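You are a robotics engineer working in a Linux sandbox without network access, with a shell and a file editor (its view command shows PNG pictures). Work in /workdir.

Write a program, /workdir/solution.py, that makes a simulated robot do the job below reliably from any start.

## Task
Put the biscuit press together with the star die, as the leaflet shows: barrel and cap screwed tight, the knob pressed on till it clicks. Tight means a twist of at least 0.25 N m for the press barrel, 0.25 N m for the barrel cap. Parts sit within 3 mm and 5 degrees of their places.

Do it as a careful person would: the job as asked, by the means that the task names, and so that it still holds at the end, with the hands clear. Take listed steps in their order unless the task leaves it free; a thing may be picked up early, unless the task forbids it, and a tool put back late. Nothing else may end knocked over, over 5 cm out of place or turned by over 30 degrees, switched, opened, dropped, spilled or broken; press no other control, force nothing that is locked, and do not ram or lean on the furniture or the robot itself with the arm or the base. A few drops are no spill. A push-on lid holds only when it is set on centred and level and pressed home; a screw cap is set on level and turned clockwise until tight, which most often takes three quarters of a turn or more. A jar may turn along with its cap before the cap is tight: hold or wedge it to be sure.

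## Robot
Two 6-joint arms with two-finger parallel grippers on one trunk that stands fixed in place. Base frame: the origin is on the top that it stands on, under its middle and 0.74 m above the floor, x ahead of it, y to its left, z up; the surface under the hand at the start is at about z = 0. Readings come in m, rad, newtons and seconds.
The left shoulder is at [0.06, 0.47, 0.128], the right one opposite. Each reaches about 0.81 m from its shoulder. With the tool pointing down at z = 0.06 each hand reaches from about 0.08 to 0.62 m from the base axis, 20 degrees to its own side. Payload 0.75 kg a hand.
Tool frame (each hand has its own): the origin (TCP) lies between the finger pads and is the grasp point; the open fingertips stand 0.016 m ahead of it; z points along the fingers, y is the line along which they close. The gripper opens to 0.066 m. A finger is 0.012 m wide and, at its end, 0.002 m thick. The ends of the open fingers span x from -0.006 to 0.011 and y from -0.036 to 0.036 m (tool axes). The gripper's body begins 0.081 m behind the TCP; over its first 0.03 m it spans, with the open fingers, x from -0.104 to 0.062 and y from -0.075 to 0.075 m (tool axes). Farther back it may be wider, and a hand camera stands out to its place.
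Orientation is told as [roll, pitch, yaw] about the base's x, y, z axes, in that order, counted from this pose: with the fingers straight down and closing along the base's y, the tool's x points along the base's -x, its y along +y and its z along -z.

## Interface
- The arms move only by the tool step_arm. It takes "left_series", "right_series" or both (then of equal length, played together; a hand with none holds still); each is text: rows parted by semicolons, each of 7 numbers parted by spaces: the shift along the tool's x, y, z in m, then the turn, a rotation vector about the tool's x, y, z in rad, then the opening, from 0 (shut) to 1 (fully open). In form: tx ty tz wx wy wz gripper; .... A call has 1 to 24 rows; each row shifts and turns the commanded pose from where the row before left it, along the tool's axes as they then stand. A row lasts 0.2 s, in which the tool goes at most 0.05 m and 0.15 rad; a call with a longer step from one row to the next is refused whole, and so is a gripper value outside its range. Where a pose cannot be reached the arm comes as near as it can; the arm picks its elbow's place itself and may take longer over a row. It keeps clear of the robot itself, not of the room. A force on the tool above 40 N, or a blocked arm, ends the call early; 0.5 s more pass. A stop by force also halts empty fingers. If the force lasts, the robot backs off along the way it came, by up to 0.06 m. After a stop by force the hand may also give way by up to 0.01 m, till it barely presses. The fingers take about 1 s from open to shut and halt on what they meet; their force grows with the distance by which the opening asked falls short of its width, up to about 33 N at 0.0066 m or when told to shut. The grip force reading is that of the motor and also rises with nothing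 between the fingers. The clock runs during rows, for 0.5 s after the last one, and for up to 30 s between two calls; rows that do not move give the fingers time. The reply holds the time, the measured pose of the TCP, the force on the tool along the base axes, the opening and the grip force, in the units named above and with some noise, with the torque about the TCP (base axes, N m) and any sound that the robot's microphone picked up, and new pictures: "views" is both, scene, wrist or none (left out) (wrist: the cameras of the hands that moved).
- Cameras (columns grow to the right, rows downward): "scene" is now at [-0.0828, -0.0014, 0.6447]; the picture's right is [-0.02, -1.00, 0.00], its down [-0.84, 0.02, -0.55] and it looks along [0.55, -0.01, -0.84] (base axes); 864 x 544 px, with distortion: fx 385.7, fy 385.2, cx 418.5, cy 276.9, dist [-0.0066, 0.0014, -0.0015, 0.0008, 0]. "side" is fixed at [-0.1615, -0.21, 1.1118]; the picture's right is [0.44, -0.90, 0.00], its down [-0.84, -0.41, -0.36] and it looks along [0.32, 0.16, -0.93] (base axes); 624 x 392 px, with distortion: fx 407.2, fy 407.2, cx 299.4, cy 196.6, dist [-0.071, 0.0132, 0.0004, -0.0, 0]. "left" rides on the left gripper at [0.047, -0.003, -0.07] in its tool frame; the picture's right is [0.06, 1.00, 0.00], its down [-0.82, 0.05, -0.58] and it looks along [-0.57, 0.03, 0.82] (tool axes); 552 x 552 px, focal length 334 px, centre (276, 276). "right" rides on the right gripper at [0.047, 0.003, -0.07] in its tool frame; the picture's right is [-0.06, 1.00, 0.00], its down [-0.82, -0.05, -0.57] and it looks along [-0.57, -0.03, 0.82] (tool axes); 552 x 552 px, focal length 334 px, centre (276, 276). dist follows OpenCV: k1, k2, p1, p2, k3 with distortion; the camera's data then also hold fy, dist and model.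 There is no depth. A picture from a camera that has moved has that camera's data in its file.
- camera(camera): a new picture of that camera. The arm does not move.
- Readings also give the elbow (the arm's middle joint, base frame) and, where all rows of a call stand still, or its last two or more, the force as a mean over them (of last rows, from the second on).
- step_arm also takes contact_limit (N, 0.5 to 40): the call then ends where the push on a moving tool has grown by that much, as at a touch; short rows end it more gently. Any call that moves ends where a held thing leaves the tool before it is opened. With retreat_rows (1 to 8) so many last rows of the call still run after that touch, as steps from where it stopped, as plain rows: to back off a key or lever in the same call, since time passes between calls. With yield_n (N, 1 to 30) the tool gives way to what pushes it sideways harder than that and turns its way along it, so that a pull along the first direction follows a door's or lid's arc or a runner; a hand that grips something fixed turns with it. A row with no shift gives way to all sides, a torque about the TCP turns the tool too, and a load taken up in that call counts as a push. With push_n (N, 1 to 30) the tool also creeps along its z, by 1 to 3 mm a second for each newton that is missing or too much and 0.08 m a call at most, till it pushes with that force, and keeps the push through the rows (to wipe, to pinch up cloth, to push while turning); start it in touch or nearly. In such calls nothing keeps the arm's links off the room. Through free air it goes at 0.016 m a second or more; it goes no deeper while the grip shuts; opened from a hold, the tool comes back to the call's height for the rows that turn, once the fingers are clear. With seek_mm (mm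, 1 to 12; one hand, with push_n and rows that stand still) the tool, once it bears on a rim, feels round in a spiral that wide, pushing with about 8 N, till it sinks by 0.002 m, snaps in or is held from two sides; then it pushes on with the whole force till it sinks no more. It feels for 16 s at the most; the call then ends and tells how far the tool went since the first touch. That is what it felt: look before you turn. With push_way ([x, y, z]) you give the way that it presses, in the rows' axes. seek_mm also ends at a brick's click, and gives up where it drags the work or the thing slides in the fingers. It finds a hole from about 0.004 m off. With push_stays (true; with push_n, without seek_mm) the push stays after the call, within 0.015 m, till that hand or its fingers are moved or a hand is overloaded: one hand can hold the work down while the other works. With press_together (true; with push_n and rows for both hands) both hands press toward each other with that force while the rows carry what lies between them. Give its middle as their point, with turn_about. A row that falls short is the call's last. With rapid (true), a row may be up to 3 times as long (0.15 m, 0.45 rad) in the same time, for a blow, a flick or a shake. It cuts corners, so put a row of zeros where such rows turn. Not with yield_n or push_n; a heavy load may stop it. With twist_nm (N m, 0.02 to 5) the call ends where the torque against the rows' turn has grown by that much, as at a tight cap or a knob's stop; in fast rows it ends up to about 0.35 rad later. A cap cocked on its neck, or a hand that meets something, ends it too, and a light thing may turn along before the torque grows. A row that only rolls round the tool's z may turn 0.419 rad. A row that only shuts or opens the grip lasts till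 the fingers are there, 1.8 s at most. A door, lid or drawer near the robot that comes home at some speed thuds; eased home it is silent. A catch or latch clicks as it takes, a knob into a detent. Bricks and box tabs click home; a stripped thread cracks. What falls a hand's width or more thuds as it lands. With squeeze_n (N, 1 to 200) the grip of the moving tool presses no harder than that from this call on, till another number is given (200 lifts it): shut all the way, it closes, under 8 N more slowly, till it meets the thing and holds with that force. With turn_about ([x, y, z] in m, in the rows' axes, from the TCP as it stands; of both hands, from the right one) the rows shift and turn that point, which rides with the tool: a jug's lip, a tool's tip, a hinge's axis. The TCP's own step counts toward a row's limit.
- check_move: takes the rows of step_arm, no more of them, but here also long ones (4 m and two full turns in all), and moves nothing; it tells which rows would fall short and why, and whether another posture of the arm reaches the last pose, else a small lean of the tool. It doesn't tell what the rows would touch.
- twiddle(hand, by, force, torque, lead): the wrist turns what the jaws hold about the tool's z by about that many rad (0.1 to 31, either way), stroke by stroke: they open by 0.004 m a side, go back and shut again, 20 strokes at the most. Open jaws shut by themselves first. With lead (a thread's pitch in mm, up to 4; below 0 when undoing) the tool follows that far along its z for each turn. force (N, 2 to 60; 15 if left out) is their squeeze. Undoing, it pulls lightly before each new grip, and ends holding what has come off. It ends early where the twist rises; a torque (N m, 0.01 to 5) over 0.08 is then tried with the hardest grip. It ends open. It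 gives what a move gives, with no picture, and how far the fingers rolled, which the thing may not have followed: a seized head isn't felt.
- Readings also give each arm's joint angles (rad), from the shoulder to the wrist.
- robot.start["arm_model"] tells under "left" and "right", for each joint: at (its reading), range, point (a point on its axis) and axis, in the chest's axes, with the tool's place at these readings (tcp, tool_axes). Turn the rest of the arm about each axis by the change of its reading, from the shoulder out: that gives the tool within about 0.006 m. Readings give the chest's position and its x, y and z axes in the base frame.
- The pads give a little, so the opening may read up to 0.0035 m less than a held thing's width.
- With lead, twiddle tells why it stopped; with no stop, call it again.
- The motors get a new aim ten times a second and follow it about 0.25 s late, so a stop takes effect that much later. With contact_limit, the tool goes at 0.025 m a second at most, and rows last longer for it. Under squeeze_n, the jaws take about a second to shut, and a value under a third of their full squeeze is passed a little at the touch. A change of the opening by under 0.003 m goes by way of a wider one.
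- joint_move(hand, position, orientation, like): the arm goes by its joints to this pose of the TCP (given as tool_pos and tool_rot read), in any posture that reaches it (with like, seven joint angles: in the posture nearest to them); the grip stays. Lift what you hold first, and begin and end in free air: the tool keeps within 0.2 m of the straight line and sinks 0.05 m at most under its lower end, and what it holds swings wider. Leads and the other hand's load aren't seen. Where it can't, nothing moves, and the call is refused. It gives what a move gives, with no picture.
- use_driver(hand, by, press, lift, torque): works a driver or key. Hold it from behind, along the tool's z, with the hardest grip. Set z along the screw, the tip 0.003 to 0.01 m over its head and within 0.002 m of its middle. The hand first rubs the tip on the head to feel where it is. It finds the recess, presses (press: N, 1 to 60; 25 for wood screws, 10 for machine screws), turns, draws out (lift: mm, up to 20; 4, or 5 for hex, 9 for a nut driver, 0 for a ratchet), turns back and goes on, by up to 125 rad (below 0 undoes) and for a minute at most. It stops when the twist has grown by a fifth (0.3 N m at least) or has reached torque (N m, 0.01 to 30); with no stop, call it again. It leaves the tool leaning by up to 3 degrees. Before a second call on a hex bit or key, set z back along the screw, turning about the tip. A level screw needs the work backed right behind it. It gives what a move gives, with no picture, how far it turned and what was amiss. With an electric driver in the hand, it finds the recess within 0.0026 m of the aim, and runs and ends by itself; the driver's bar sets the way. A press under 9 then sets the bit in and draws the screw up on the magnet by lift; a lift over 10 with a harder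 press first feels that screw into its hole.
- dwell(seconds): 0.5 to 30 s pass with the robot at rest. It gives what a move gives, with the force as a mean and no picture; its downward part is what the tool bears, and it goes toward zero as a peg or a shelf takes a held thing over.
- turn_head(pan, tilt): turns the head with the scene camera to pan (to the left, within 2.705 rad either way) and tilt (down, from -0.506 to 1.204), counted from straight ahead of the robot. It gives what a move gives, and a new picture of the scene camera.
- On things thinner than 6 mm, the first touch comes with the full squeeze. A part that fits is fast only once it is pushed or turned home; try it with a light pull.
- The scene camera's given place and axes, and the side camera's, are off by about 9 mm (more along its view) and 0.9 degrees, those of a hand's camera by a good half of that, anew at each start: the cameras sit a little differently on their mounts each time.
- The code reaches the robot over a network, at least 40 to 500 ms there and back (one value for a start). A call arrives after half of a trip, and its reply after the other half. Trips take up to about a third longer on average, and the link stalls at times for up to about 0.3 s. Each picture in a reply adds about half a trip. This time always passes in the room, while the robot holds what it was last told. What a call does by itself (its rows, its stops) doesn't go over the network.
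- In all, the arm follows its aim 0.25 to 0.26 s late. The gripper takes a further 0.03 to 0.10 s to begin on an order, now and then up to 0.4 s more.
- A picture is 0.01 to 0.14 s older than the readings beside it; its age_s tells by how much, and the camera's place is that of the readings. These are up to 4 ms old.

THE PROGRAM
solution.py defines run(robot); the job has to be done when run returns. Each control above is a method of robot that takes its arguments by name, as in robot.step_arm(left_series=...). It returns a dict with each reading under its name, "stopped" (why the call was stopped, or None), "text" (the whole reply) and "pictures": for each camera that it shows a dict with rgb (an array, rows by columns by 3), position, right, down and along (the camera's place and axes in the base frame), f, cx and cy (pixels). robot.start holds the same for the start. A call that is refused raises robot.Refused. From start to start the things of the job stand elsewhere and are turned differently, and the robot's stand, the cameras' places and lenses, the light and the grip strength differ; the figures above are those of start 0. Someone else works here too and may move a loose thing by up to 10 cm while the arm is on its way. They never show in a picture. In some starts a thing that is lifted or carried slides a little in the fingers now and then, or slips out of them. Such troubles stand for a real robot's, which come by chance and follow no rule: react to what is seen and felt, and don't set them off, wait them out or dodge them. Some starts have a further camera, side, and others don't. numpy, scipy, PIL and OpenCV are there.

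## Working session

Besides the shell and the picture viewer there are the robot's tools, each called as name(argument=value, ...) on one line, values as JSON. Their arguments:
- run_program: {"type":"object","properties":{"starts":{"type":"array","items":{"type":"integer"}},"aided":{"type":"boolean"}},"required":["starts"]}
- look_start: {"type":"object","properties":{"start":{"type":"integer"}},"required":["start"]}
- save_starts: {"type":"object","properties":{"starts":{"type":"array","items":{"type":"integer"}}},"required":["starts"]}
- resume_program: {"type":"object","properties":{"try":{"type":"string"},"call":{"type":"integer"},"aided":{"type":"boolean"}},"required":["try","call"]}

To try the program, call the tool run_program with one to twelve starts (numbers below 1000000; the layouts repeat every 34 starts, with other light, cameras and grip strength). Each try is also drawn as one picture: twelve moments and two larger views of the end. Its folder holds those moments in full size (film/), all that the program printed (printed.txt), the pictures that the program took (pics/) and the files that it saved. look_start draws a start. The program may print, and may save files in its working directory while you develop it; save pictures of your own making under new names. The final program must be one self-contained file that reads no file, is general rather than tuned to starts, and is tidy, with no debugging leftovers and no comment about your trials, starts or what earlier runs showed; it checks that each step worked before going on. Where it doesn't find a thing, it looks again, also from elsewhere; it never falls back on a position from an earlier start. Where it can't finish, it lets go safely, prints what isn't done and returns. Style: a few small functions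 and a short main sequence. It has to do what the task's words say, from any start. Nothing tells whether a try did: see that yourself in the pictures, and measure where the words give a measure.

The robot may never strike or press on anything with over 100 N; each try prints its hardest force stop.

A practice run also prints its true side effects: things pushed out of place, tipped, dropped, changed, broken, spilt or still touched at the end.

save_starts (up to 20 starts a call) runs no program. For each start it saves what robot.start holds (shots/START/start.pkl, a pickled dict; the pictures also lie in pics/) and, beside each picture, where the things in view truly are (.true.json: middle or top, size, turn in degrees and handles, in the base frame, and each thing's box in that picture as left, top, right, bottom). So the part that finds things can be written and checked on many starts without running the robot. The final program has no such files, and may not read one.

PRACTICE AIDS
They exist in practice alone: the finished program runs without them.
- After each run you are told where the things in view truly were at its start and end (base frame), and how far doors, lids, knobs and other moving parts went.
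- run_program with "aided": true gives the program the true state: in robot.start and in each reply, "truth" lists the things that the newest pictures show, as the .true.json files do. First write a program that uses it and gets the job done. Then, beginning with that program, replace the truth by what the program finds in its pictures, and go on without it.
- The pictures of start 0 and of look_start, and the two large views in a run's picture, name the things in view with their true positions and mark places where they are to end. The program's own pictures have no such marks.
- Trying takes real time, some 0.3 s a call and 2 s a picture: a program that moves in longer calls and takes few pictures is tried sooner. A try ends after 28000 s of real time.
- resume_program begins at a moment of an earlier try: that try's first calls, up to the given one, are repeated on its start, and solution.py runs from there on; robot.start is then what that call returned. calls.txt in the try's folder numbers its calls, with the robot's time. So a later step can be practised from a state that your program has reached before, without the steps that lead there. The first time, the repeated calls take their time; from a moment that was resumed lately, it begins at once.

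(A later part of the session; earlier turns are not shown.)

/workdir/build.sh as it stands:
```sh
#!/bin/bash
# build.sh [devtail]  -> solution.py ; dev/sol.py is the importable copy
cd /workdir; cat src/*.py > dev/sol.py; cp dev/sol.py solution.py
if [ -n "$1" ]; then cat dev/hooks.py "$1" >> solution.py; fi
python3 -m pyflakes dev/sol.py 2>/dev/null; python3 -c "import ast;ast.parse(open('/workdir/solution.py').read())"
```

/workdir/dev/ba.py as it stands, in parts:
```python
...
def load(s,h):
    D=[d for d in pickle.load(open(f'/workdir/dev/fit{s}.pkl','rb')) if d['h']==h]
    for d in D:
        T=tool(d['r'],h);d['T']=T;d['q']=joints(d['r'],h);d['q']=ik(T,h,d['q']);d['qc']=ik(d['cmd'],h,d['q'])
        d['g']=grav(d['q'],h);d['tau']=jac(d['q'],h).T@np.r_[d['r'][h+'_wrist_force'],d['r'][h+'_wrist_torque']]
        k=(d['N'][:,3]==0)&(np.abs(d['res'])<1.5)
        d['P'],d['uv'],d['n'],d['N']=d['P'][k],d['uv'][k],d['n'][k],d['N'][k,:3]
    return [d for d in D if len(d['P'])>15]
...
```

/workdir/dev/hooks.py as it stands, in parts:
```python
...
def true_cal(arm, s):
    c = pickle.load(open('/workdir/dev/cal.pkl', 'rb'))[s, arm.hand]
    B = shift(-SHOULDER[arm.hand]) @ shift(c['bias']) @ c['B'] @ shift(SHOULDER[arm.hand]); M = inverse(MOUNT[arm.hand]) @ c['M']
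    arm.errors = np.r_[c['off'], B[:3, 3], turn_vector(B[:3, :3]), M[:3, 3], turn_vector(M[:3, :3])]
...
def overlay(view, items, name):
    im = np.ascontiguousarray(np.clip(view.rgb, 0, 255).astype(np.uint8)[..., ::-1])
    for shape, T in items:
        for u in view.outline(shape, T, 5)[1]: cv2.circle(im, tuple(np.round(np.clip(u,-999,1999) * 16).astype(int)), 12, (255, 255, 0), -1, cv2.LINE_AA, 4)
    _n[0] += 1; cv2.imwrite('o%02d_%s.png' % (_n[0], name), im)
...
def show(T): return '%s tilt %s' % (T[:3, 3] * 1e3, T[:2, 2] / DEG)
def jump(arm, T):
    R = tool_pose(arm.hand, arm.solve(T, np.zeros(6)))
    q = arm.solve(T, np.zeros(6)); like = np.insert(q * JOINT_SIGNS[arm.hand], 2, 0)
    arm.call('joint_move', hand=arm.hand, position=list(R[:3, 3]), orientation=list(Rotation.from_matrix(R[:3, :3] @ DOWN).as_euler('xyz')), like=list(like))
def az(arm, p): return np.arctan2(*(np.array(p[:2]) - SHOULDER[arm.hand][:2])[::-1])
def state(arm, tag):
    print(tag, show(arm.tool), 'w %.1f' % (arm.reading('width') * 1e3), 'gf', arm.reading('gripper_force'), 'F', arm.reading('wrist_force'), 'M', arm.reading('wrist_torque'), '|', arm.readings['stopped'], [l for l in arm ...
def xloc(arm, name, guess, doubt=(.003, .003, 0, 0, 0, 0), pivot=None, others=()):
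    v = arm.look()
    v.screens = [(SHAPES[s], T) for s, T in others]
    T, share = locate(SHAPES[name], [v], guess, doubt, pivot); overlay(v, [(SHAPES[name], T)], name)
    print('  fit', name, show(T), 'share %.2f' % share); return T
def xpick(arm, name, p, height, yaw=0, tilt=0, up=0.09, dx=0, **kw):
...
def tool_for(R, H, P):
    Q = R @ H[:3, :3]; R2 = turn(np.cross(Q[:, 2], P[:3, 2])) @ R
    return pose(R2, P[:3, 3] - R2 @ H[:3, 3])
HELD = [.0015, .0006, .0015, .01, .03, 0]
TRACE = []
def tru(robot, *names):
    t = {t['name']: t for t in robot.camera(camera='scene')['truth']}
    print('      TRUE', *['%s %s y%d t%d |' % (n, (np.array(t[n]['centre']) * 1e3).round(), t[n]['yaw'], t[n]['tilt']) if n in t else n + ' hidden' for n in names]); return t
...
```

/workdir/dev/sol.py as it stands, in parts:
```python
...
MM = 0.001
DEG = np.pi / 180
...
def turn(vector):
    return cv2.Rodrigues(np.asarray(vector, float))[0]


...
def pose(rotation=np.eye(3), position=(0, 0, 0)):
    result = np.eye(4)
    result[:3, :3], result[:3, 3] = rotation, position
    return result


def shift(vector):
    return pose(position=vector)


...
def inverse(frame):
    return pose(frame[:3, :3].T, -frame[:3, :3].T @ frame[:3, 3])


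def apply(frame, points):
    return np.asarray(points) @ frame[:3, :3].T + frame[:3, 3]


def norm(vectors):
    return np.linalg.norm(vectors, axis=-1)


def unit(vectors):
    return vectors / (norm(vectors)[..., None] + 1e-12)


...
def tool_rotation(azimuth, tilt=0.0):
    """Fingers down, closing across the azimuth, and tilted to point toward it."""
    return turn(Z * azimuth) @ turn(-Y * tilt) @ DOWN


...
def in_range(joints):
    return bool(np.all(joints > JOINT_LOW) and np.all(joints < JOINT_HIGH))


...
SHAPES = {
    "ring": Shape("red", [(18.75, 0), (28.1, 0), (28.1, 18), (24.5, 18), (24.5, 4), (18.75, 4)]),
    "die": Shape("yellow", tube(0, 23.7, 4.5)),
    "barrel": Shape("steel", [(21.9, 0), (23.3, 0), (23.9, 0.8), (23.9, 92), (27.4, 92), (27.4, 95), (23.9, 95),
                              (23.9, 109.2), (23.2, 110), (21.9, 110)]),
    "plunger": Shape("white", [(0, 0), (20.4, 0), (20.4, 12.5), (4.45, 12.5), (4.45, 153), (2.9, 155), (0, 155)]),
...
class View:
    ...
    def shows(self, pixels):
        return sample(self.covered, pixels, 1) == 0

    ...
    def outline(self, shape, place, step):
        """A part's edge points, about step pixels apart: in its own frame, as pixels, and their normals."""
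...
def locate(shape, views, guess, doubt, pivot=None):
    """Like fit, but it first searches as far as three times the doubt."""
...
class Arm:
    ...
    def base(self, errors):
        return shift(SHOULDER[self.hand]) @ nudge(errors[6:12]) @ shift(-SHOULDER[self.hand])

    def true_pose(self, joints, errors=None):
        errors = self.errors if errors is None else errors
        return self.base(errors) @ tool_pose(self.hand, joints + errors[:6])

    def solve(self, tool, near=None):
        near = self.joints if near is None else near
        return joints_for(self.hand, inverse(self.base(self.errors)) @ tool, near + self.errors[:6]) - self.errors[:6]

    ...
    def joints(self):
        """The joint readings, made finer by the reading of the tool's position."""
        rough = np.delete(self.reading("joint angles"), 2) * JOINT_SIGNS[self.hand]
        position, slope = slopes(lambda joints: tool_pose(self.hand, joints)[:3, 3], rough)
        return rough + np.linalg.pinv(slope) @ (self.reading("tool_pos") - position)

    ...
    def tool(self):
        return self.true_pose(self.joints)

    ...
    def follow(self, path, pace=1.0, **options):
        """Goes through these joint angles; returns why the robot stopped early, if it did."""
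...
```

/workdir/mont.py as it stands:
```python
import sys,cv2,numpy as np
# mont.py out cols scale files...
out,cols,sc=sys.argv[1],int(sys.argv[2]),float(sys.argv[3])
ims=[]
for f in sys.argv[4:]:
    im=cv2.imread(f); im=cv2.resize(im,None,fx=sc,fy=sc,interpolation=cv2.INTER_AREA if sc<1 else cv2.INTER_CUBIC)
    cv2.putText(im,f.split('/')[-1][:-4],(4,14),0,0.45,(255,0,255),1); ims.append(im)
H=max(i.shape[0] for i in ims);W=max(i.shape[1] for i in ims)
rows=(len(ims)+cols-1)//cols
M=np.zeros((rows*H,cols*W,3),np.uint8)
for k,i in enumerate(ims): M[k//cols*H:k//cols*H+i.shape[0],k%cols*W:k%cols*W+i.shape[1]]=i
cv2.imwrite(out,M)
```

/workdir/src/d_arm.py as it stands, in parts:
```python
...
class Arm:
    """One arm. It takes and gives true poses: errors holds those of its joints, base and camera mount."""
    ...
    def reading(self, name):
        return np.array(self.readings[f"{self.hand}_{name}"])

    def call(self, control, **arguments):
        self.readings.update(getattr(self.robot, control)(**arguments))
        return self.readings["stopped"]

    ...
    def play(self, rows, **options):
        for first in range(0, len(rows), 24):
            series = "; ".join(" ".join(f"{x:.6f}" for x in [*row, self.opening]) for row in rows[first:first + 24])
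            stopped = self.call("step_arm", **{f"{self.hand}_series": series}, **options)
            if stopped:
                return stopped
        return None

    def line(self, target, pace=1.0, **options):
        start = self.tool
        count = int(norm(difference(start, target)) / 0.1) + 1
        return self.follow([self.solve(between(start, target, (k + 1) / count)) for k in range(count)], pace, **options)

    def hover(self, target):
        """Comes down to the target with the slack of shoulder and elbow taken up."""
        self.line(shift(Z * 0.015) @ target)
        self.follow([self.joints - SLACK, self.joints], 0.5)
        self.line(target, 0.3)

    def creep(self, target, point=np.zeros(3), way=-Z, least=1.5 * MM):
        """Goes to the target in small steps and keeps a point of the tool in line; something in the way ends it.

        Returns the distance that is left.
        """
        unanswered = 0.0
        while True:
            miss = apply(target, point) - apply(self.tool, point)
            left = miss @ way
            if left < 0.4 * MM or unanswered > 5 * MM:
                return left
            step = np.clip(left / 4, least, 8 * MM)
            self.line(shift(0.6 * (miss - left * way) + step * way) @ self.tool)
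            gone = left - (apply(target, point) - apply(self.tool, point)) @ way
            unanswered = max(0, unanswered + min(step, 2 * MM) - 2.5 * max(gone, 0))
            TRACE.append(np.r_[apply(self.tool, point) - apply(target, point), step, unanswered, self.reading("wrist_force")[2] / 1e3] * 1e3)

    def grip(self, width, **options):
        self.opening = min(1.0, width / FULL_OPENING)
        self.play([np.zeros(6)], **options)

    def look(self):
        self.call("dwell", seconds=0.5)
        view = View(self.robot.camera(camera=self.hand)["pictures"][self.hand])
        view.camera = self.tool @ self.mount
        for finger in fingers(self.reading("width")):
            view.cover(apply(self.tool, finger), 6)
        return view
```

View /workdir/v/m.png

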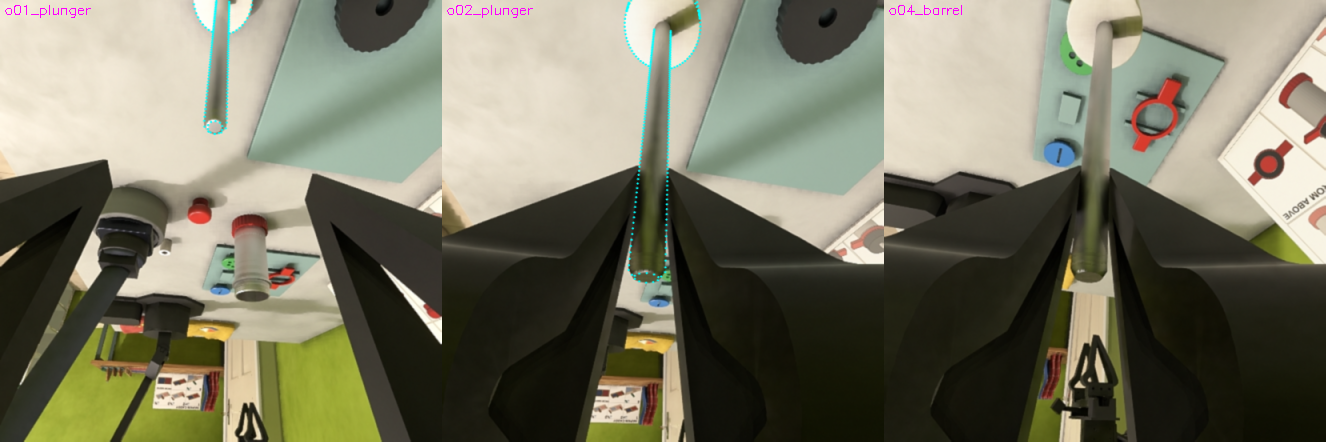

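```bash
cd /workdir
python3 - <<'EOF'
import re
s=open('src/d_arm.py').read()
s=s.replace("""        unanswered = 0.0
        while True:""","""        unanswered, forces = 0.0, []
        while True:""").replace("""            if left < 0.4 * MM or unanswered > 5 * MM:
""","""            forces.append(-self.reading("wrist_force") @ way)
            if left < 0.4 * MM or unanswered > 5 * MM or (unanswered > 0 and forces[-1] > np.median(forces) + push):
""").replace("least=1.5 * MM):","least=1.5 * MM, push=4.0):")
open('src/d_arm.py','w').write(s)
EOF
cat >> dev/hooks.py <<'EOF'
def release(robot, arm, names, width=1, up=.08):
    arm.grip(width); state(arm, 'open'); tru(robot, *names); arm.line(shift(Z * up) @ arm.tool, .5); tru(robot, *names)
def two(robot):
    readings = dict(robot.start); L = Arm(robot, 'left', readings); true_cal(L, 0); R = Arm(robot, 'right', readings); true_cal(R, 0); L.call('dwell', seconds=.5); return L, R
def xdown(robot, arm, H, R, p, z, names, hover=None, **kw):
    at = lambda z: tool_for(R, H, shift([p[0], p[1], z]))
    if hover: arm.hover(at(hover))
    TRACE.clear(); left = arm.creep(at(z), H[:3, 3], **kw); print('down to', z, 'left %.1f' % (left * 1e3)); print(np.array(TRACE).T[[0, 1, 2, 5]] if TRACE else ''); tru(robot, *names); return left
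EOF
cat > dev/e12.py <<'EOF'
def run(robot):
    L, R = two(robot); names = ['finger grip', 'plunger', 'press barrel']
    jump(L, pose(tool_rotation(0), [.3, .47, .25]))
    p = np.array([.288, -.16, .016]); arm = R; Rt = tool_rotation(90 * DEG)
    T = pose(Rt, p + [0, -.02, .06]); jump(arm, shift(Z * .09) @ T); arm.line(T)
    P = xloc(arm, 'grip', pose(turn(Z * 90 * DEG), p), (.003, .003, 0, 0, 0, .05)); G = pose(Rt, P[:3, 3] + Z * .013) @ shift(-X * .002)
    arm.hover(shift(Z * .03) @ G); arm.creep(G); state(arm, 'at'); arm.grip(0); state(arm, 'shut'); H = inverse(arm.tool) @ P
    arm.line(shift(Z * .06) @ arm.tool, .5); H = inverse(arm.tool) @ xloc(arm, 'grip', arm.tool @ H, HELD, arm.tool); print(show(H)); tru(robot, *names)
    arm.line(shift(Z * .13) @ arm.tool); site = np.array([.18, .001, 0])
    arm.line(tool_for(Rt, H, shift(site + [0, -.06, .185])))
    H = inverse(arm.tool) @ xloc(arm, 'grip', arm.tool @ H, HELD, arm.tool); print(show(H))
    B = xloc(arm, 'barrel', shift(site + Z * .0085), others=[('grip', arm.tool @ H), ('ring', shift(site)), ('plunger', shift(site + Z * .0085))])
    arm.line(tool_for(Rt, H, shift(B[:3, 3] * [1, 1, 0] + Z * .19)))
    left = xdown(robot, arm, H, Rt, B[:3, 3], .102, names, hover=.135)
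    if left > .004: arm.play([np.zeros(6)] * 3, push_n=6, seek_mm=4); state(arm, 'seek'); tru(robot, *names); left = xdown(robot, arm, H, Rt, B[:3, 3], .102, names)
    release(robot, arm, names, up=.1); arm.line(shift(-Y * .05) @ arm.tool); arm.look()
    jump(R, pose(tool_rotation(0), [.3, -.47, .25]))
    arm = L; names = ['barrel cap'] + names
    H = xpick(arm, 'cap', [.189, .296, .008], 0.0185, dx=.002); tru(robot, *names)
    arm.line(shift(Z * .14) @ arm.tool); Rt = tool_rotation(az(arm, site))
    arm.line(tool_for(Rt, H, shift(site + [-.015, .07, .19])))
    H = inverse(arm.tool) @ xloc(arm, 'cap', arm.tool @ H, HELD, arm.tool); print(show(H)); pickle.dump(H, open('/workdir/dev/Hcap.pkl', 'wb'))
    oth = [('cap', arm.tool @ H), ('ring', shift(site)), ('plunger', shift(site + Z * .0085)), ('barrel', shift(site + Z * .0085)), ('grip', shift(site + Z * .1035))]
    B = xloc(arm, 'barrel', shift(site + Z * .0085), others=oth); P = xloc(arm, 'plunger', shift(site + Z * .0085), others=oth)
    arm.line(tool_for(Rt, H, shift(P[:3, 3] * [1, 1, 0] + Z * .19)))
    left = xdown(robot, arm, H, Rt, P[:3, 3], .14, names, hover=.175)
    left = xdown(robot, arm, H, Rt, B[:3, 3], .108, names)
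    state(arm, 'cap down')
EOF
./build.sh dev/e12.py
```

```text
(no output)
```

resume_program(try="021_start0", call=297, aided=true)

```text
start 0: the program ran to its end; ended at 561 s after 100 calls; force stops 0; side effects: press cap is still touched; picture: runs/022_start0/film.png
truly, at the start (base frame, m): die ring middle [0.174, -0.003, 0.009], turned 113.0 degrees; star die middle [0.178, -0.185, 0.019], turned 90.0 degrees; plunger middle [0.084, 0.276, 0.078], turned -90.0 degrees; finger grip middle [0.288, -0.16, 0.019], turned -90.0 degrees; stop sleeve middle [0.048, -0.088, 0.012], turned -167.0 degrees; press barrel middle [0.408, 0.281, 0.055], turned 87.0 degrees; barrel cap middle [0.189, 0.296, 0.016], turned -111.0 degrees; plunger knob middle [0.096, 0.035, 0.015], turned 46.0 degrees; ribbon die middle [0.178, -0.26, 0.019], turned 90.0 degrees; yellow t-shirt middle [0.2, -0.693, 0.011]; barrel board middle [0.238, 0.22, 0.004], turned -90.0 degrees; die board middle [0.238, -0.185, 0.008], turned -90.0 degrees
truly, at the end (base frame, m): die ring middle [0.18, -0.001, 0.009], turned 116.0 degrees; plunger middle [0.181, 0.0, 0.087], turned -85.0 degrees; finger grip middle [0.181, -0.002, 0.107], turned -90.0 degrees; stop sleeve middle [0.048, -0.088, 0.012], turned -167.0 degrees; press barrel middle [0.18, -0.001, 0.064], turned 36.0 degrees; barrel cap middle [0.182, 0.002, 0.127], turned -133.0 degrees; plunger knob middle [0.096, 0.035, 0.015], turned 46.0 degrees; flower die middle [0.178, -0.11, 0.019], turned 90.0 degrees; die board middle [0.238, -0.185, 0.008], turned -90.0 degrees; barrel board middle [0.238, 0.22, 0.004], turned -90.0 degrees; ribbon die middle [0.178, -0.26, 0.019], turned 90.0 degrees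; press leaflet middle [0.501, 0.015, 0.133], turned -86.0 degrees; yellow t-shirt middle [0.2, -0.693, 0.011]
44  5.74  4.54  2.44  1.94]
 [ 3.1   3.9   4.    3.6   3.5   3.9   4.6   5.9   8.7 ]]
      TRUE finger grip [181.  -1. 107.] y-90 t0 | plunger [181.   0.  86.] y-85 t0 | press barrel [180.  -1.  64.] y36 t0 |
open [180.76   0.09 116.93] tilt [-0.33 -2.6 ] w 66.0 gf 0.0 F [1.  4.6 1.8] M [-0.2   0.1  -0.03] | None []
      TRUE finger grip [180.  -1. 107.] y-90 t0 | plunger [181.   0.  86.] y-85 t0 | press barrel [180.  -1.  64.] y36 t0 |
      TRUE finger grip [180.  -1. 107.] y-90 t0 | plunger [181.   0.  86.] y-85 t0 | press barrel [180.  -1.  64.] y36 t0 |
  fit cap [188.2  296.04   8.  ] tilt [0. 0.] share 0.80
at grasp -0.3 [189.5  294.99  26.22] tilt [ 0.06 -0.05] w 65.9 gf 0.1 F [ 1.6 -0.6  4.3] M [ 0.2   0.17 -0.07] | None []
shut [189.19 295.31  25.22] tilt [-0.07  0.03] w 53.9 gf 32.7 F [0.  0.1 6.3] M [-0.03  0.03 -0.02] | None []
lifted [185.56 299.64  76.79] tilt [-0.97  1.51] w 53.9 gf 33.0 F [ 2.  -1.1 -6.4] M [-0.22 -0.16  0.07] | None []
  fit cap [184.64 300.36  60.34] tilt [ 0.62 -1.29] share 0.72
  in hand [ 1.16 -0.35 17.22] tilt [ 0.06 -0.04] -> [ 0.61 -0.35 16.48] tilt [ 0.38 -0.15]
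      TRUE barrel cap [185. 300.  68.] y-111 t2 | finger grip [180.  -1. 107.] y-90 t0 | plunger [181.   0.  86.] y-85 t0 | press barrel [180.  -1.  64.] y36 t0 |
  fit cap [165.94  73.2  201.81] tilt [-0.91  0.51] share 0.71
[-0.13 -1.1  16.59] tilt [ 0.11 -0.36]
solution.py:327: RuntimeWarning: invalid value encountered in divide
  return (found + 0.3 * (count - seen)) / count
  fit barrel [180.    1.    8.5] tilt [0. 0.] share 0.00
  fit plunger [180.     0.87   8.5 ] tilt [0. 0.] share 0.96
down to 0.14 left -1.0
[[-0.9  -0.95 -0.18 -0.16 -0.14 -0.23 -0.22  0.19  0.2   0.11]
 [-1.02 -1.12 -0.29 -0.8   0.25  0.39  0.28 -0.58 -0.56 -0.01]
 [24.34 17.54 12.37  9.97  5.08  3.38  2.18  1.77  0.47 -1.02]
 [ 4.4   3.7   2.5   4.    2.4   3.1   2.    3.    3.7   2.7 ]]
      TRUE barrel cap [182.   2. 146.] y-133 t1 | finger grip [180.  -1. 107.] y-90 t0 | plunger [181.   1.  87.] y-85 t1 | press barrel [180.  -1.  64.] y36 t0 |
down to 0.108 left 11.5
[[ 0.44  0.31  0.83  0.75  0.86]
 [ 0.13  0.73  0.21  0.02 -0.85]
 [24.68 18.2  14.5  11.9  11.49]
 [ 3.    3.5   3.8   2.8  13.  ]]
      TRUE barrel cap [182.   2. 127.] y-133 t0 | finger grip [181.  -2. 107.] y-90 t0 | plunger [181.   0.  87.] y-85 t1 | press barrel [180.  -1.  64.] y36 t0 |
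cap down [181.98   0.55 136.07] tilt [-0.3  -0.02] w 53.9 gf 32.9 F [ 2.4 -7.3 13. ] M [ 0.25  0.13 -0.02] | None []
```

```bash
cd /workdir && head -18 runs/022_start0/printed.txt | cut -c1-200; tail -1 runs/022_start0/calls.txt; python3 mont.py v/m.png 3 0.8 runs/022_start0/o0[145689]*.png
```

```text
  fit grip [ 288.09 -159.69   16.  ] tilt [ 0. -0.] share 0.81
at [ 287.95 -158.84   29.29] tilt [-0.33 -0.25] w 66.4 gf 0.1 F [-2.3 -1.6  3.6] M [-0.21  0.16 -0.03] | None []
shut [ 288.35 -158.94   28.99] tilt [-0.34 -0.18] w 58.8 gf 32.7 F [-0.4  0.9  7.4] M [-0.2   0.17 -0.04] | None []
  fit grip [ 286.04 -162.47   58.87] tilt [ 1.36 -0.17] share 0.67
[ 0.51 -0.04 12.49] tilt [2.24 0.39]
      TRUE finger grip [ 286. -163.   63.] y-90 t2 | plunger [180.   0.  86.] y-85 t0 | press barrel [180.   0.  64.] y36 t0 |
  fit grip [180.63 -60.31 199.28] tilt [-1.43 -1.83] share 0.65
[-0.34  0.58 13.4 ] tilt [2.51 0.36]
  fit barrel [179.34   0.03   8.5 ] tilt [0. 0.] share 0.84
down to 0.102 left 1.9
[[-1.51 -1.19 -0.1   0.    0.01  0.01  0.22  0.32  0.53]
 [ 0.89  0.6   0.41  0.4   0.3   0.19  0.3  -0.11  0.12]
 [25.94 18.84 15.04 10.84  8.44  5.74  4.54  2.44  1.94]
 [ 3.1   3.9   4.    3.6   3.5   3.9   4.6   5.9   8.7 ]]
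      TRUE finger grip [181.  -1. 107.] y-90 t0 | plunger [181.   0.  86.] y-85 t0 | press barrel [180.  -1.  64.] y36 t0 |
open [180.76   0.09 116.93] tilt [-0.33 -2.6 ] w 66.0 gf 0.0 F [1.  4.6 1.8] M [-0.2   0.1  -0.03] | None []
      TRUE finger grip [180.  -1. 107.] y-90 t0 | plunger [181.   0.  86.] y-85 t0 | press barrel [180.  -1.  64.] y36 t0 |
      TRUE finger grip [180.  -1. 107.] y-90 t0 | plunger [181.   0.  86.] y-85 t0 | press barrel [180.  -1.  64.] y36 t0 |
397 561.0 s camera
```

View /workdir/v/m.png

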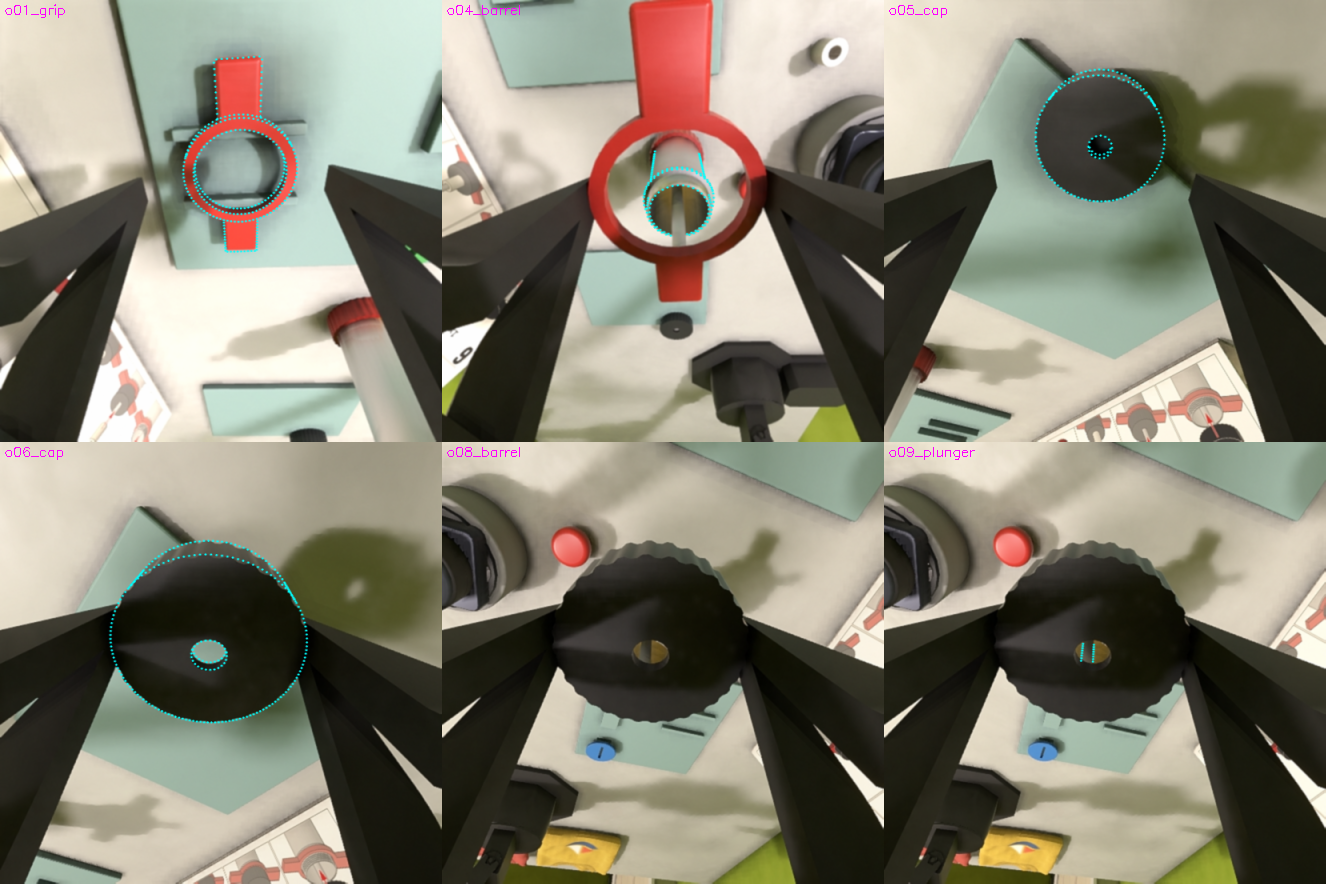

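```bash
cd /workdir
cat > dev/e13.py <<'EOF'
def run(robot):
    arm, helper = two(robot); arm.opening = 0; names = ['barrel cap', 'finger grip', 'plunger', 'press barrel']
    H = pickle.load(open('/workdir/dev/Hcap.pkl', 'rb')); site = np.array([.18, -.001, 0])
    def pr(stop=''): print('   j5 %.2f' % arm.joints[5], arm.reading('wrist_torque'), arm.reading('wrist_force')[2], helper.reading('wrist_torque'), 'w %.1f %.1f' % (arm.reading('width') * 1e3, helper.reading('width') * 1e3), (arm.tool @ H)[:3, 3] * 1e3, (stop or '')[:40])
    arm.line(shift(Z * .02) @ arm.tool, .3); q = arm.joints; q[5] = -2.7; arm.follow([arm.joints + (q - arm.joints) * k / 4 for k in (1, 2, 3, 4)]); tru(robot, *names)
    G = pose(tool_rotation(az(helper, site), 82 * DEG), site + Z * .072) @ shift(Z * -.004)
    jump(helper, shift(Z * .12) @ G @ shift(-Z * .09)); helper.line(shift(Z * .015) @ G @ shift(-Z * .09)); helper.line(G @ shift(-Z * .06), .3)
    print('left', helper.creep(G, Z * .004, G[:3, 2], 3 * MM), show(inverse(G) @ helper.tool)); helper.grip(0); state(helper, 'helper'); helper.look()
    t = tru(robot, *names); p = np.array(t['press barrel']['centre']); Rt = arm.tool[:3, :3]
    left = xdown(robot, arm, H, Rt, p, .108, names, hover=.135); pr()
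    if left > .009: arm.play([np.zeros(6)] * 3, push_n=6, seek_mm=4); state(arm, 'seek'); tru(robot, *names); pr()
    for k in range(5):
        stop = arm.play([[0, 0, 0, 0, 0, .06]] * 17, twist_nm=.2); pr(stop); tru(robot, *names)
        if stop: break
    helper.look()
EOF
./build.sh dev/e13.py
```

```text
(no output)
```

resume_program(try="022_start0", call=397, aided=true)

```text
start 0: the program ran to its end; ended at 608 s after 37 calls; force stops 0; side effects: press barrel is still touched; press cap is still touched; picture: runs/023_start0/film.png
truly, at the start (base frame, m): die ring middle [0.174, -0.003, 0.009], turned 113.0 degrees; star die middle [0.178, -0.185, 0.019], turned 90.0 degrees; plunger middle [0.084, 0.276, 0.078], turned -90.0 degrees; finger grip middle [0.288, -0.16, 0.019], turned -90.0 degrees; stop sleeve middle [0.048, -0.088, 0.012], turned -167.0 degrees; press barrel middle [0.408, 0.281, 0.055], turned 87.0 degrees; barrel cap middle [0.189, 0.296, 0.016], turned -111.0 degrees; plunger knob middle [0.096, 0.035, 0.015], turned 46.0 degrees; ribbon die middle [0.178, -0.26, 0.019], turned 90.0 degrees; yellow t-shirt middle [0.2, -0.693, 0.011]; barrel board middle [0.238, 0.22, 0.004], turned -90.0 degrees; die board middle [0.238, -0.185, 0.008], turned -90.0 degrees
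truly, at the end (base frame, m): die ring middle [0.181, 0.0, 0.009], turned 113.0 degrees; plunger middle [0.18, -0.001, 0.087], turned -87.0 degrees; finger grip middle [0.182, 0.0, 0.107], turned -93.0 degrees; stop sleeve middle [0.048, -0.088, 0.012], turned -167.0 degrees; press barrel middle [0.181, 0.0, 0.064], turned 34.0 degrees; barrel cap middle [0.178, -0.002, 0.126], turned -15.0 degrees; plunger knob middle [0.096, 0.035, 0.015], turned 46.0 degrees; flower die middle [0.178, -0.11, 0.019], turned 90.0 degrees; die board middle [0.238, -0.185, 0.008], turned -90.0 degrees; barrel board middle [0.238, 0.22, 0.004], turned -90.0 degrees; ribbon die middle [0.178, -0.26, 0.019], turned 90.0 degrees; press leaflet middle [0.501, 0.015, 0.133], turned -86.0 degrees
      TRUE barrel cap [182.   1. 142.] y22 t1 | finger grip [180.   0. 107.] y-90 t0 | plunger [181.   1.  87.] y-85 t0 | press barrel [180.   0.  64.] y36 t0 |
left -0.0021215465909625174 [0.01 0.7  2.12] tilt [0.35 0.12]
helper [180.33  -2.37  71.74] tilt [14.41 54.8 ] w 46.0 gf 32.8 F [ 0.  -4.3  4.9] M [-0.32  0.08  0.06] | None []
      TRUE barrel cap [182.   0. 141.] y22 t1 | finger grip [181.   0. 107.] y-91 t0 | plunger [182.   0.  86.] y-85 t0 | press barrel [181.   0.  64.] y36 t0 |
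down to 0.108 left 8.9
[[ 0.49 -0.53 -0.23 -0.06  0.43  0.63]
 [-2.37  3.4   2.53  1.46 -1.13 -1.68]
 [42.9  14.23 14.12 13.7   8.77  8.87]
 [27.1   9.8   8.4  10.1  10.2  18.8 ]]
      TRUE barrel cap [181.  -3. 126.] y22 t8 | finger grip [181.   0. 107.] y-92 t0 | plunger [181.  -2.  87.] y-86 t2 | press barrel [181.   0.  64.] y35 t0 |
   j5 -2.71 [ 0.18  0.07 -0.06] 18.8 [ 0.1  -0.06  0.09] w 54.0 45.8 [181.63  -1.68 116.87] 
   j5 -2.06 [ 0.26  0.11 -0.01] 5.8 [0.07 0.04 0.07] w 54.0 45.5 [179.71  -2.42 114.64] stopped in row 12 (left hand): the torqu
      TRUE barrel cap [178.  -2. 126.] y-15 t6 | finger grip [182.   0. 107.] y-93 t0 | plunger [180.  -1.  87.] y-87 t2 | press barrel [181.   0.  64.] y34 t0 |
```

```bash
cd /workdir && sed -i 's/arm.line(shift(Z \* .02) @ arm.tool, .3); q = arm.joints/arm.line(shift(Z * .075) @ arm.tool, .3); q = arm.joints/; s/names, hover=.135); pr()/names, hover=.178); pr()/' dev/e13.py && ./build.sh dev/e13.py
```

```text
(no output)
```

resume_program(try="022_start0", call=397, aided=true)

```text
start 0: the program ran to its end; ended at 643 s after 45 calls; force stops 0; side effects: press barrel is still touched; press cap is still touched; picture: runs/024_start0/film.png
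truly, at the start (base frame, m): die ring middle [0.174, -0.003, 0.009], turned 113.0 degrees; star die middle [0.178, -0.185, 0.019], turned 90.0 degrees; plunger middle [0.084, 0.276, 0.078], turned -90.0 degrees; finger grip middle [0.288, -0.16, 0.019], turned -90.0 degrees; stop sleeve middle [0.048, -0.088, 0.012], turned -167.0 degrees; press barrel middle [0.408, 0.281, 0.055], turned 87.0 degrees; barrel cap middle [0.189, 0.296, 0.016], turned -111.0 degrees; plunger knob middle [0.096, 0.035, 0.015], turned 46.0 degrees; ribbon die middle [0.178, -0.26, 0.019], turned 90.0 degrees; yellow t-shirt middle [0.2, -0.693, 0.011]; barrel board middle [0.238, 0.22, 0.004], turned -90.0 degrees; die board middle [0.238, -0.185, 0.008], turned -90.0 degrees
truly, at the end (base frame, m): die ring middle [0.18, 0.001, 0.009], turned 114.0 degrees; plunger middle [0.176, -0.004, 0.088], turned -100.0 degrees; finger grip middle [0.181, 0.001, 0.107], turned -92.0 degrees; stop sleeve middle [0.048, -0.088, 0.012], turned -167.0 degrees; press barrel middle [0.18, 0.001, 0.064], turned 35.0 degrees; barrel cap middle [0.178, -0.007, 0.161], turned 89.0 degrees; plunger knob middle [0.096, 0.035, 0.015], turned 46.0 degrees; flower die middle [0.178, -0.11, 0.019], turned 90.0 degrees; die board middle [0.238, -0.185, 0.008], turned -90.0 degrees; barrel board middle [0.238, 0.22, 0.004], turned -90.0 degrees; ribbon die middle [0.178, -0.26, 0.019], turned 90.0 degrees; press leaflet middle [0.501, 0.015, 0.133], turned -86.0 degrees
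[181.   2.  87.] y-85 t1 | press barrel [180.  -1.  64.] y36 t0 |
left -0.0015866385847064985 [0.19 0.45 1.59] tilt [0.3  0.16]
helper [179.65  -2.24  71.55] tilt [14.02 54.9 ] w 45.9 gf 32.9 F [-1.5 -4.8  4.9] M [-0.22 -0.03 -0.06] | None []
      TRUE barrel cap [182.   0. 197.] y21 t1 | finger grip [181.   0. 107.] y-91 t0 | plunger [180.   1.  86.] y-87 t0 | press barrel [180.   0.  64.] y36 t0 |
down to 0.108 left 44.3
[[-0.19 -0.23 -0.07  0.27]
 [-0.05 -0.1  -0.19 -1.02]
 [61.97 52.16 44.36 44.27]
 [ 3.6   4.1   9.6  17.8 ]]
      TRUE barrel cap [179.  -2. 160.] y21 t1 | finger grip [181.   0. 107.] y-91 t0 | plunger [181.   1.  86.] y-87 t0 | press barrel [180.   0.  64.] y36 t0 |
   j5 -2.70 [ 0.36 -0.07 -0.04] 17.8 [-0.21  0.05 -0.01] w 53.9 45.8 [180.27  -1.02 152.27] 
seek [178.54  -5.88 169.56] tilt [ 0.68 -1.56] w 53.9 gf 32.9 F [ 3.2 -6.6 20.9] M [ 0.34  0.01 -0.04] | None ['the left tool went since the first touch: [-0.0003, -0.0052, 0.0005]']
      TRUE barrel cap [179.  -7. 160.] y22 t1 | finger grip [181.   1. 107.] y-91 t0 | plunger [181.  -2.  87.] y-87 t2 | press barrel [180.   1.  64.] y35 t0 |
   j5 -2.71 [ 0.34  0.01 -0.04] 20.9 [-0.12 -0.02  0.  ] w 53.9 45.8 [179.83  -6.42 153.  ] 
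   j5 -1.70 [-0.18 -0.29  0.09] 11.9 [-0.13 -0.02  0.01] w 53.9 45.8 [177.57  -7.97 153.21] 
      TRUE barrel cap [176.  -7. 160.] y-37 t2 | finger grip [181.   1. 107.] y-92 t0 | plunger [182.  -4.  87.] y-90 t3 | press barrel [180.   1.  64.] y35 t0 |
   j5 -0.68 [-0.19 -0.21  0.11] 10.5 [-0.11 -0.02 -0.02] w 53.9 45.5 [175.96  -7.72 153.38] 
      TRUE barrel cap [176.  -6. 161.] y-95 t3 | finger grip [181.   1. 107.] y-92 t0 | plunger [181.  -6.  88.] y-92 t5 | press barrel [180.   1.  64.] y35 t0 |
   j5 0.34 [-0.25 -0.21  0.03] 9.7 [-0.11 -0.02  0.  ] w 53.9 45.5 [175.13  -6.87 153.24] 
      TRUE barrel cap [177.  -6. 161.] y-154 t3 | finger grip [181.   1. 107.] y-92 t0 | plunger [179.  -7.  88.] y-94 t6 | press barrel [180.   1.  64.] y35 t0 |
   j5 1.36 [ 0.05 -0.02  0.05] 13.4 [-0.08 -0.06 -0.06] w 53.9 45.5 [175.88  -5.82 153.34] 
      TRUE barrel cap [178.  -6. 161.] y148 t2 | finger grip [181.   1. 107.] y-92 t0 | plunger [176.  -6.  88.] y-97 t6 | press barrel [180.   1.  64.] y35 t0 |
   j5 2.38 [-0.19 -0.01  0.05] 13.7 [-0.12 -0.01  0.  ] w 53.9 45.5 [177.47  -6.27 153.35] 
      TRUE barrel cap [178.  -7. 161.] y89 t1 | finger grip [181.   1. 107.] y-92 t0 | plunger [176.  -4.  88.] y-100 t5 | press barrel [180.   1.  64.] y35 t0 |
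```

```bash
cd /workdir
cat >> dev/hooks.py <<'EOF'
import copy
def xvantage(arm, name, H, base, target, others, count=2):
    view = arm.look(); res = []
    for dx in np.arange(-.03, .121, .03):
        for dy in np.arange(-.06, .061, .03):
            off = (base[:3, 0] * dx + base[:3, 1] * dy); off = unit(off * [1, 1, 0]) * np.hypot(dx, dy); T = shift(off) @ base
            if not in_range(arm.solve(T)) or norm(arm.true_pose(arm.solve(T))[:3, 3] - T[:3, 3]) > 1e-4: continue
            view.camera = T @ arm.mount; view.screens = [(SHAPES[name], T @ H)] + [(SHAPES[n], P) for n, P in others]
            pts, px, _ = view.outline(SHAPES[target[0]], target[1], 4); ok = view.shows(px) & (pts[:, 2] > SHAPES[target[0]].height - .02)
            res.append((ok.sum() * (1 - 3 * np.hypot(dx, dy)), dx, dy, T))
    res.sort(key=lambda r: -r[0]); out = [res[0]]; out.append(next(r for r in res if np.hypot(r[1] - res[0][1], r[2] - res[0][2]) > .055)); print('vantage', [(round(r[0]), round(r[1], 2), round(r[2], 2)) for r in out])
    views = []
    for r in out:
        arm.line(r[3]); v = arm.look(); Hn, sh = locate(SHAPES[name], [v], arm.tool @ H, HELD, arm.tool); Hn = inverse(arm.tool) @ Hn; print('  H', show(Hn), sh)
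        v.screens = [(SHAPES[name], arm.tool @ Hn)] + [(SHAPES[n], P) for n, P in others]; views.append(v); v.held = arm.tool @ Hn
    return Hn, views
def xfit(views, name, P, doubt):
    P, sh = locate(SHAPES[name], views, P, doubt); print('  ', name, show(P), 'top', apply(P, Z * SHAPES[name].height) * 1e3, '%.2f' % sh)
    for v in views: overlay(v, [(SHAPES[name], P), (v.screens[0][0], v.held)], name)
    return P
EOF
python3 - <<'EOF'
s=open('dev/e13.py').read()
a=s.index("    t = tru(robot, *names); p =");b=s.index("    if left > .009")
s=s[:a]+"""    tru(robot, *names); Rt = arm.tool[:3, :3]; B = shift(site + Z * .0085)
    H, views = xvantage(arm, 'cap', H, tool_for(Rt, H, shift(site + Z * .195)), ('plunger', B), [('barrel', B), ('plunger', B), ('grip', shift(site + Z * .1035))])
    P = xfit(views, 'plunger', B, [.0015, .0015, .0005, .012, .012, 0]); B = xfit(views, 'barrel', B, [.002, .002, .0005, 0, 0, 0]); top = apply(P, Z * .155)
    arm.line(tool_for(Rt, H, shift(top + Z * .03)))
    left = xdown(robot, arm, H, Rt, top, .147, names, hover=.178); pr()
    if left > .002: return
    left = xdown(robot, arm, H, Rt, B[:3, 3], .114, names); pr(); left += .006
"""+s[b:]
open('dev/e13.py','w').write(s)
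EOF
./build.sh dev/e13.py
```

```text
(no output)
```

resume_program(try="022_start0", call=397, aided=true)

```text
start 0: the program ran to its end; ended at 665 s after 70 calls; force stops 0; side effects: press barrel is still touched; press cap is still touched; picture: runs/025_start0/film.png
truly, at the start (base frame, m): die ring middle [0.174, -0.003, 0.009], turned 113.0 degrees; star die middle [0.178, -0.185, 0.019], turned 90.0 degrees; plunger middle [0.084, 0.276, 0.078], turned -90.0 degrees; finger grip middle [0.288, -0.16, 0.019], turned -90.0 degrees; stop sleeve middle [0.048, -0.088, 0.012], turned -167.0 degrees; press barrel middle [0.408, 0.281, 0.055], turned 87.0 degrees; barrel cap middle [0.189, 0.296, 0.016], turned -111.0 degrees; plunger knob middle [0.096, 0.035, 0.015], turned 46.0 degrees; ribbon die middle [0.178, -0.26, 0.019], turned 90.0 degrees; yellow t-shirt middle [0.2, -0.693, 0.011]; barrel board middle [0.238, 0.22, 0.004], turned -90.0 degrees; die board middle [0.238, -0.185, 0.008], turned -90.0 degrees
truly, at the end (base frame, m): die ring middle [0.181, -0.004, 0.01], turned 112.0 degrees; star die middle [0.181, -0.003, 0.008], turned 93.0 degrees; plunger middle [0.181, 0.001, 0.088], turned -90.0 degrees; finger grip middle [0.181, 0.001, 0.108], turned -94.0 degrees; stop sleeve middle [0.048, -0.088, 0.012], turned -167.0 degrees; press barrel middle [0.181, -0.001, 0.065], turned 32.0 degrees; barrel cap middle [0.181, 0.002, 0.124], turned 90.0 degrees; plunger knob middle [0.096, 0.035, 0.015], turned 46.0 degrees; flower die middle [0.178, -0.11, 0.019], turned 90.0 degrees; die board middle [0.238, -0.185, 0.008], turned -90.0 degrees; barrel board middle [0.238, 0.22, 0.004], turned -90.0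 degrees; ribbon die middle [0.178, -0.26, 0.019], turned 90.0 degrees; press leaflet middle [0.501, 0.015, 0.133], turned -86.0 degrees
53.9 45.5 [182.65   1.11 146.12] 
down to 0.114 left 4.8
[[ 0.39  0.62 -0.26 -0.54 -0.61 -0.5  -0.6  -0.6  -0.39 -0.39]
 [ 0.49 -0.57 -0.94  0.19  0.76  0.43  0.45  0.46 -0.19 -0.3 ]
 [25.22 21.61 17.3  12.31  8.31  6.92  5.21  5.02  4.91  4.81]
 [ 3.2   3.9   2.5   3.9   3.    3.8   3.5   1.5   2.1   9.  ]]
      TRUE barrel cap [181.   0. 127.] y21 t1 | finger grip [182.   1. 107.] y-91 t0 | plunger [182.   1.  87.] y-87 t1 | press barrel [182.   1.  64.] y35 t0 |
   j5 -2.69 [ 0.48  0.12 -0.02] 9.0 [0.16 0.01 0.05] w 53.9 45.5 [181.32  -0.12 118.81] 
seek [178.78   2.08 133.25] tilt [ 0.34 -3.27] w 53.9 gf 33.0 F [-0.3  1.5  1.3] M [0.17 0.17 0.01] | stopped in row 3 (left hand): it sank and bears again, or is held from two sides; the commanded pose is now the measured one ['the left tool went since the first touch: [-0.0024, 0.0012, -0.0029]', 'stopped in row 3 (left hand): it sank and bears again, or is held from two sides; the commanded pose is now the measured one']
      TRUE barrel cap [179.   1. 124.] y21 t1 | finger grip [180.   0. 107.] y-93 t1 | plunger [180.   1.  87.] y-89 t1 | press barrel [180.   0.  64.] y33 t1 |
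   j5 -2.69 [0.17 0.17 0.01] 1.3 [ 0.35 -0.09 -0.05] w 53.9 45.1 [179.04   0.01 116.41] 
   j5 -1.68 [0.19 0.42 0.1 ] -0.9 [ 0.04 -0.27 -0.03] w 53.9 45.1 [176.61   0.99 116.52] 
      TRUE barrel cap [177.   2. 125.] y-37 t3 | finger grip [178.   1. 108.] y-93 t2 | plunger [179.   1.  87.] y-89 t2 | press barrel [179.   0.  65.] y33 t2 |
   j5 -0.67 [0.25 0.15 0.05] -0.2 [ 0.06 -0.11  0.02] w 53.9 45.1 [177.68   2.39 116.41] 
      TRUE barrel cap [179.   3. 125.] y-95 t3 | finger grip [179.   2. 108.] y-94 t3 | plunger [180.   1.  88.] y-89 t3 | press barrel [180.   0.  65.] y33 t3 |
   j5 0.36 [-0.16 -0.03  0.1 ] -6.2 [ 0.09 -0.1  -0.05] w 53.9 45.1 [178.62   3.18 116.29] 
      TRUE barrel cap [179.   3. 124.] y-154 t3 | finger grip [180.   2. 108.] y-94 t3 | plunger [180.   1.  88.] y-89 t3 | press barrel [180.   0.  65.] y33 t3 |
   j5 1.38 [-0.05  0.08  0.09] -3.6 [-0.08 -0.02 -0.04] w 53.9 45.1 [180.01   2.66 115.63] 
      TRUE barrel cap [180.   3. 124.] y148 t3 | finger grip [181.   1. 108.] y-94 t3 | plunger [181.   1.  88.] y-90 t3 | press barrel [181.   0.  65.] y32 t3 |
   j5 2.40 [0.34 0.19 0.04] 0.4 [ 0.21  0.05 -0.02] w 53.9 45.1 [180.94   2.04 115.61] 
      TRUE barrel cap [181.   2. 124.] y90 t3 | finger grip [181.   1. 108.] y-94 t3 | plunger [181.   1.  88.] y-90 t3 | press barrel [181.  -1.  65.] y32 t3 |
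```

```bash
cd /workdir && cut -c1-200 runs/025_start0/printed.txt | head -24; python3 mont.py v/m.png 4 0.62 runs/025_start0/o0[1234]*.png
```

```text
      TRUE barrel cap [182.   0. 197.] y21 t1 | finger grip [180.   0. 107.] y-90 t0 | plunger [180.   0.  86.] y-85 t0 | press barrel [180.   0.  64.] y36 t0 |
left -0.001782667501785234 [-0.65 -0.38  1.78] tilt [0.47 0.19]
helper [180.53  -2.65  71.95] tilt [14.03 54.88] w 45.6 gf 32.6 F [-1.1 -3.8  5.7] M [-0.22  0.   -0.05] | None []
      TRUE barrel cap [182.   0. 196.] y21 t1 | finger grip [182.   0. 107.] y-91 t0 | plunger [182.   0.  86.] y-86 t0 | press barrel [181.   0.  64.] y36 t0 |
vantage [(29, np.float64(-0.03), np.float64(-0.03)), (29, np.float64(-0.03), np.float64(0.03))]
  H [ 1.18 -0.54 16.87] tilt [ 0.29 -0.23] 0.6752663
  H [ 1.06 -0.38 16.94] tilt [-0.03 -0.37] 0.7162833
   plunger [182.17   0.86   8.51] tilt [ 0.12 -0.01] top [182.48   0.84 163.51] 0.88
   barrel [181.71   0.18   8.69] tilt [0. 0.] top [181.71   0.18 118.69] 0.89
down to 0.147 left -0.9
[[ 0.52  0.54  0.39  0.41  0.32  0.43  0.25  0.36  0.17]
 [ 0.24 -0.56 -0.08  0.18  0.33 -0.1   0.03 -0.5   0.27]
 [15.61 12.8   9.22  6.62  4.02  3.62  1.82  1.32 -0.88]
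 [ 3.7   4.    3.3   3.2   2.5   3.1   3.5   4.6   3.6 ]]
      TRUE barrel cap [183.   1. 154.] y21 t1 | finger grip [182.   1. 107.] y-91 t0 | plunger [182.   2.  86.] y-87 t0 | press barrel [181.   1.  64.] y35 t0 |
   j5 -2.69 [ 0.23  0.1  -0.04] 3.6 [-0.15 -0.01 -0.02] w 53.9 45.5 [182.65   1.11 146.12] 
down to 0.114 left 4.8
[[ 0.39  0.62 -0.26 -0.54 -0.61 -0.5  -0.6  -0.6  -0.39 -0.39]
 [ 0.49 -0.57 -0.94  0.19  0.76  0.43  0.45  0.46 -0.19 -0.3 ]
 [25.22 21.61 17.3  12.31  8.31  6.92  5.21  5.02  4.91  4.81]
 [ 3.2   3.9   2.5   3.9   3.    3.8   3.5   1.5   2.1   9.  ]]
      TRUE barrel cap [181.   0. 127.] y21 t1 | finger grip [182.   1. 107.] y-91 t0 | plunger [182.   1.  87.] y-87 t1 | press barrel [182.   1.  64.] y35 t0 |
   j5 -2.69 [ 0.48  0.12 -0.02] 9.0 [0.16 0.01 0.05] w 53.9 45.5 [181.32  -0.12 118.81] 
seek [178.78   2.08 133.25] tilt [ 0.34 -3.27] w 53.9 gf 33.0 F [-0.3  1.5  1.3] M [0.17 0.17 0.01] | stopped in row 3 (left hand): it sank and bears again, or is held from two sides; the commanded po
```

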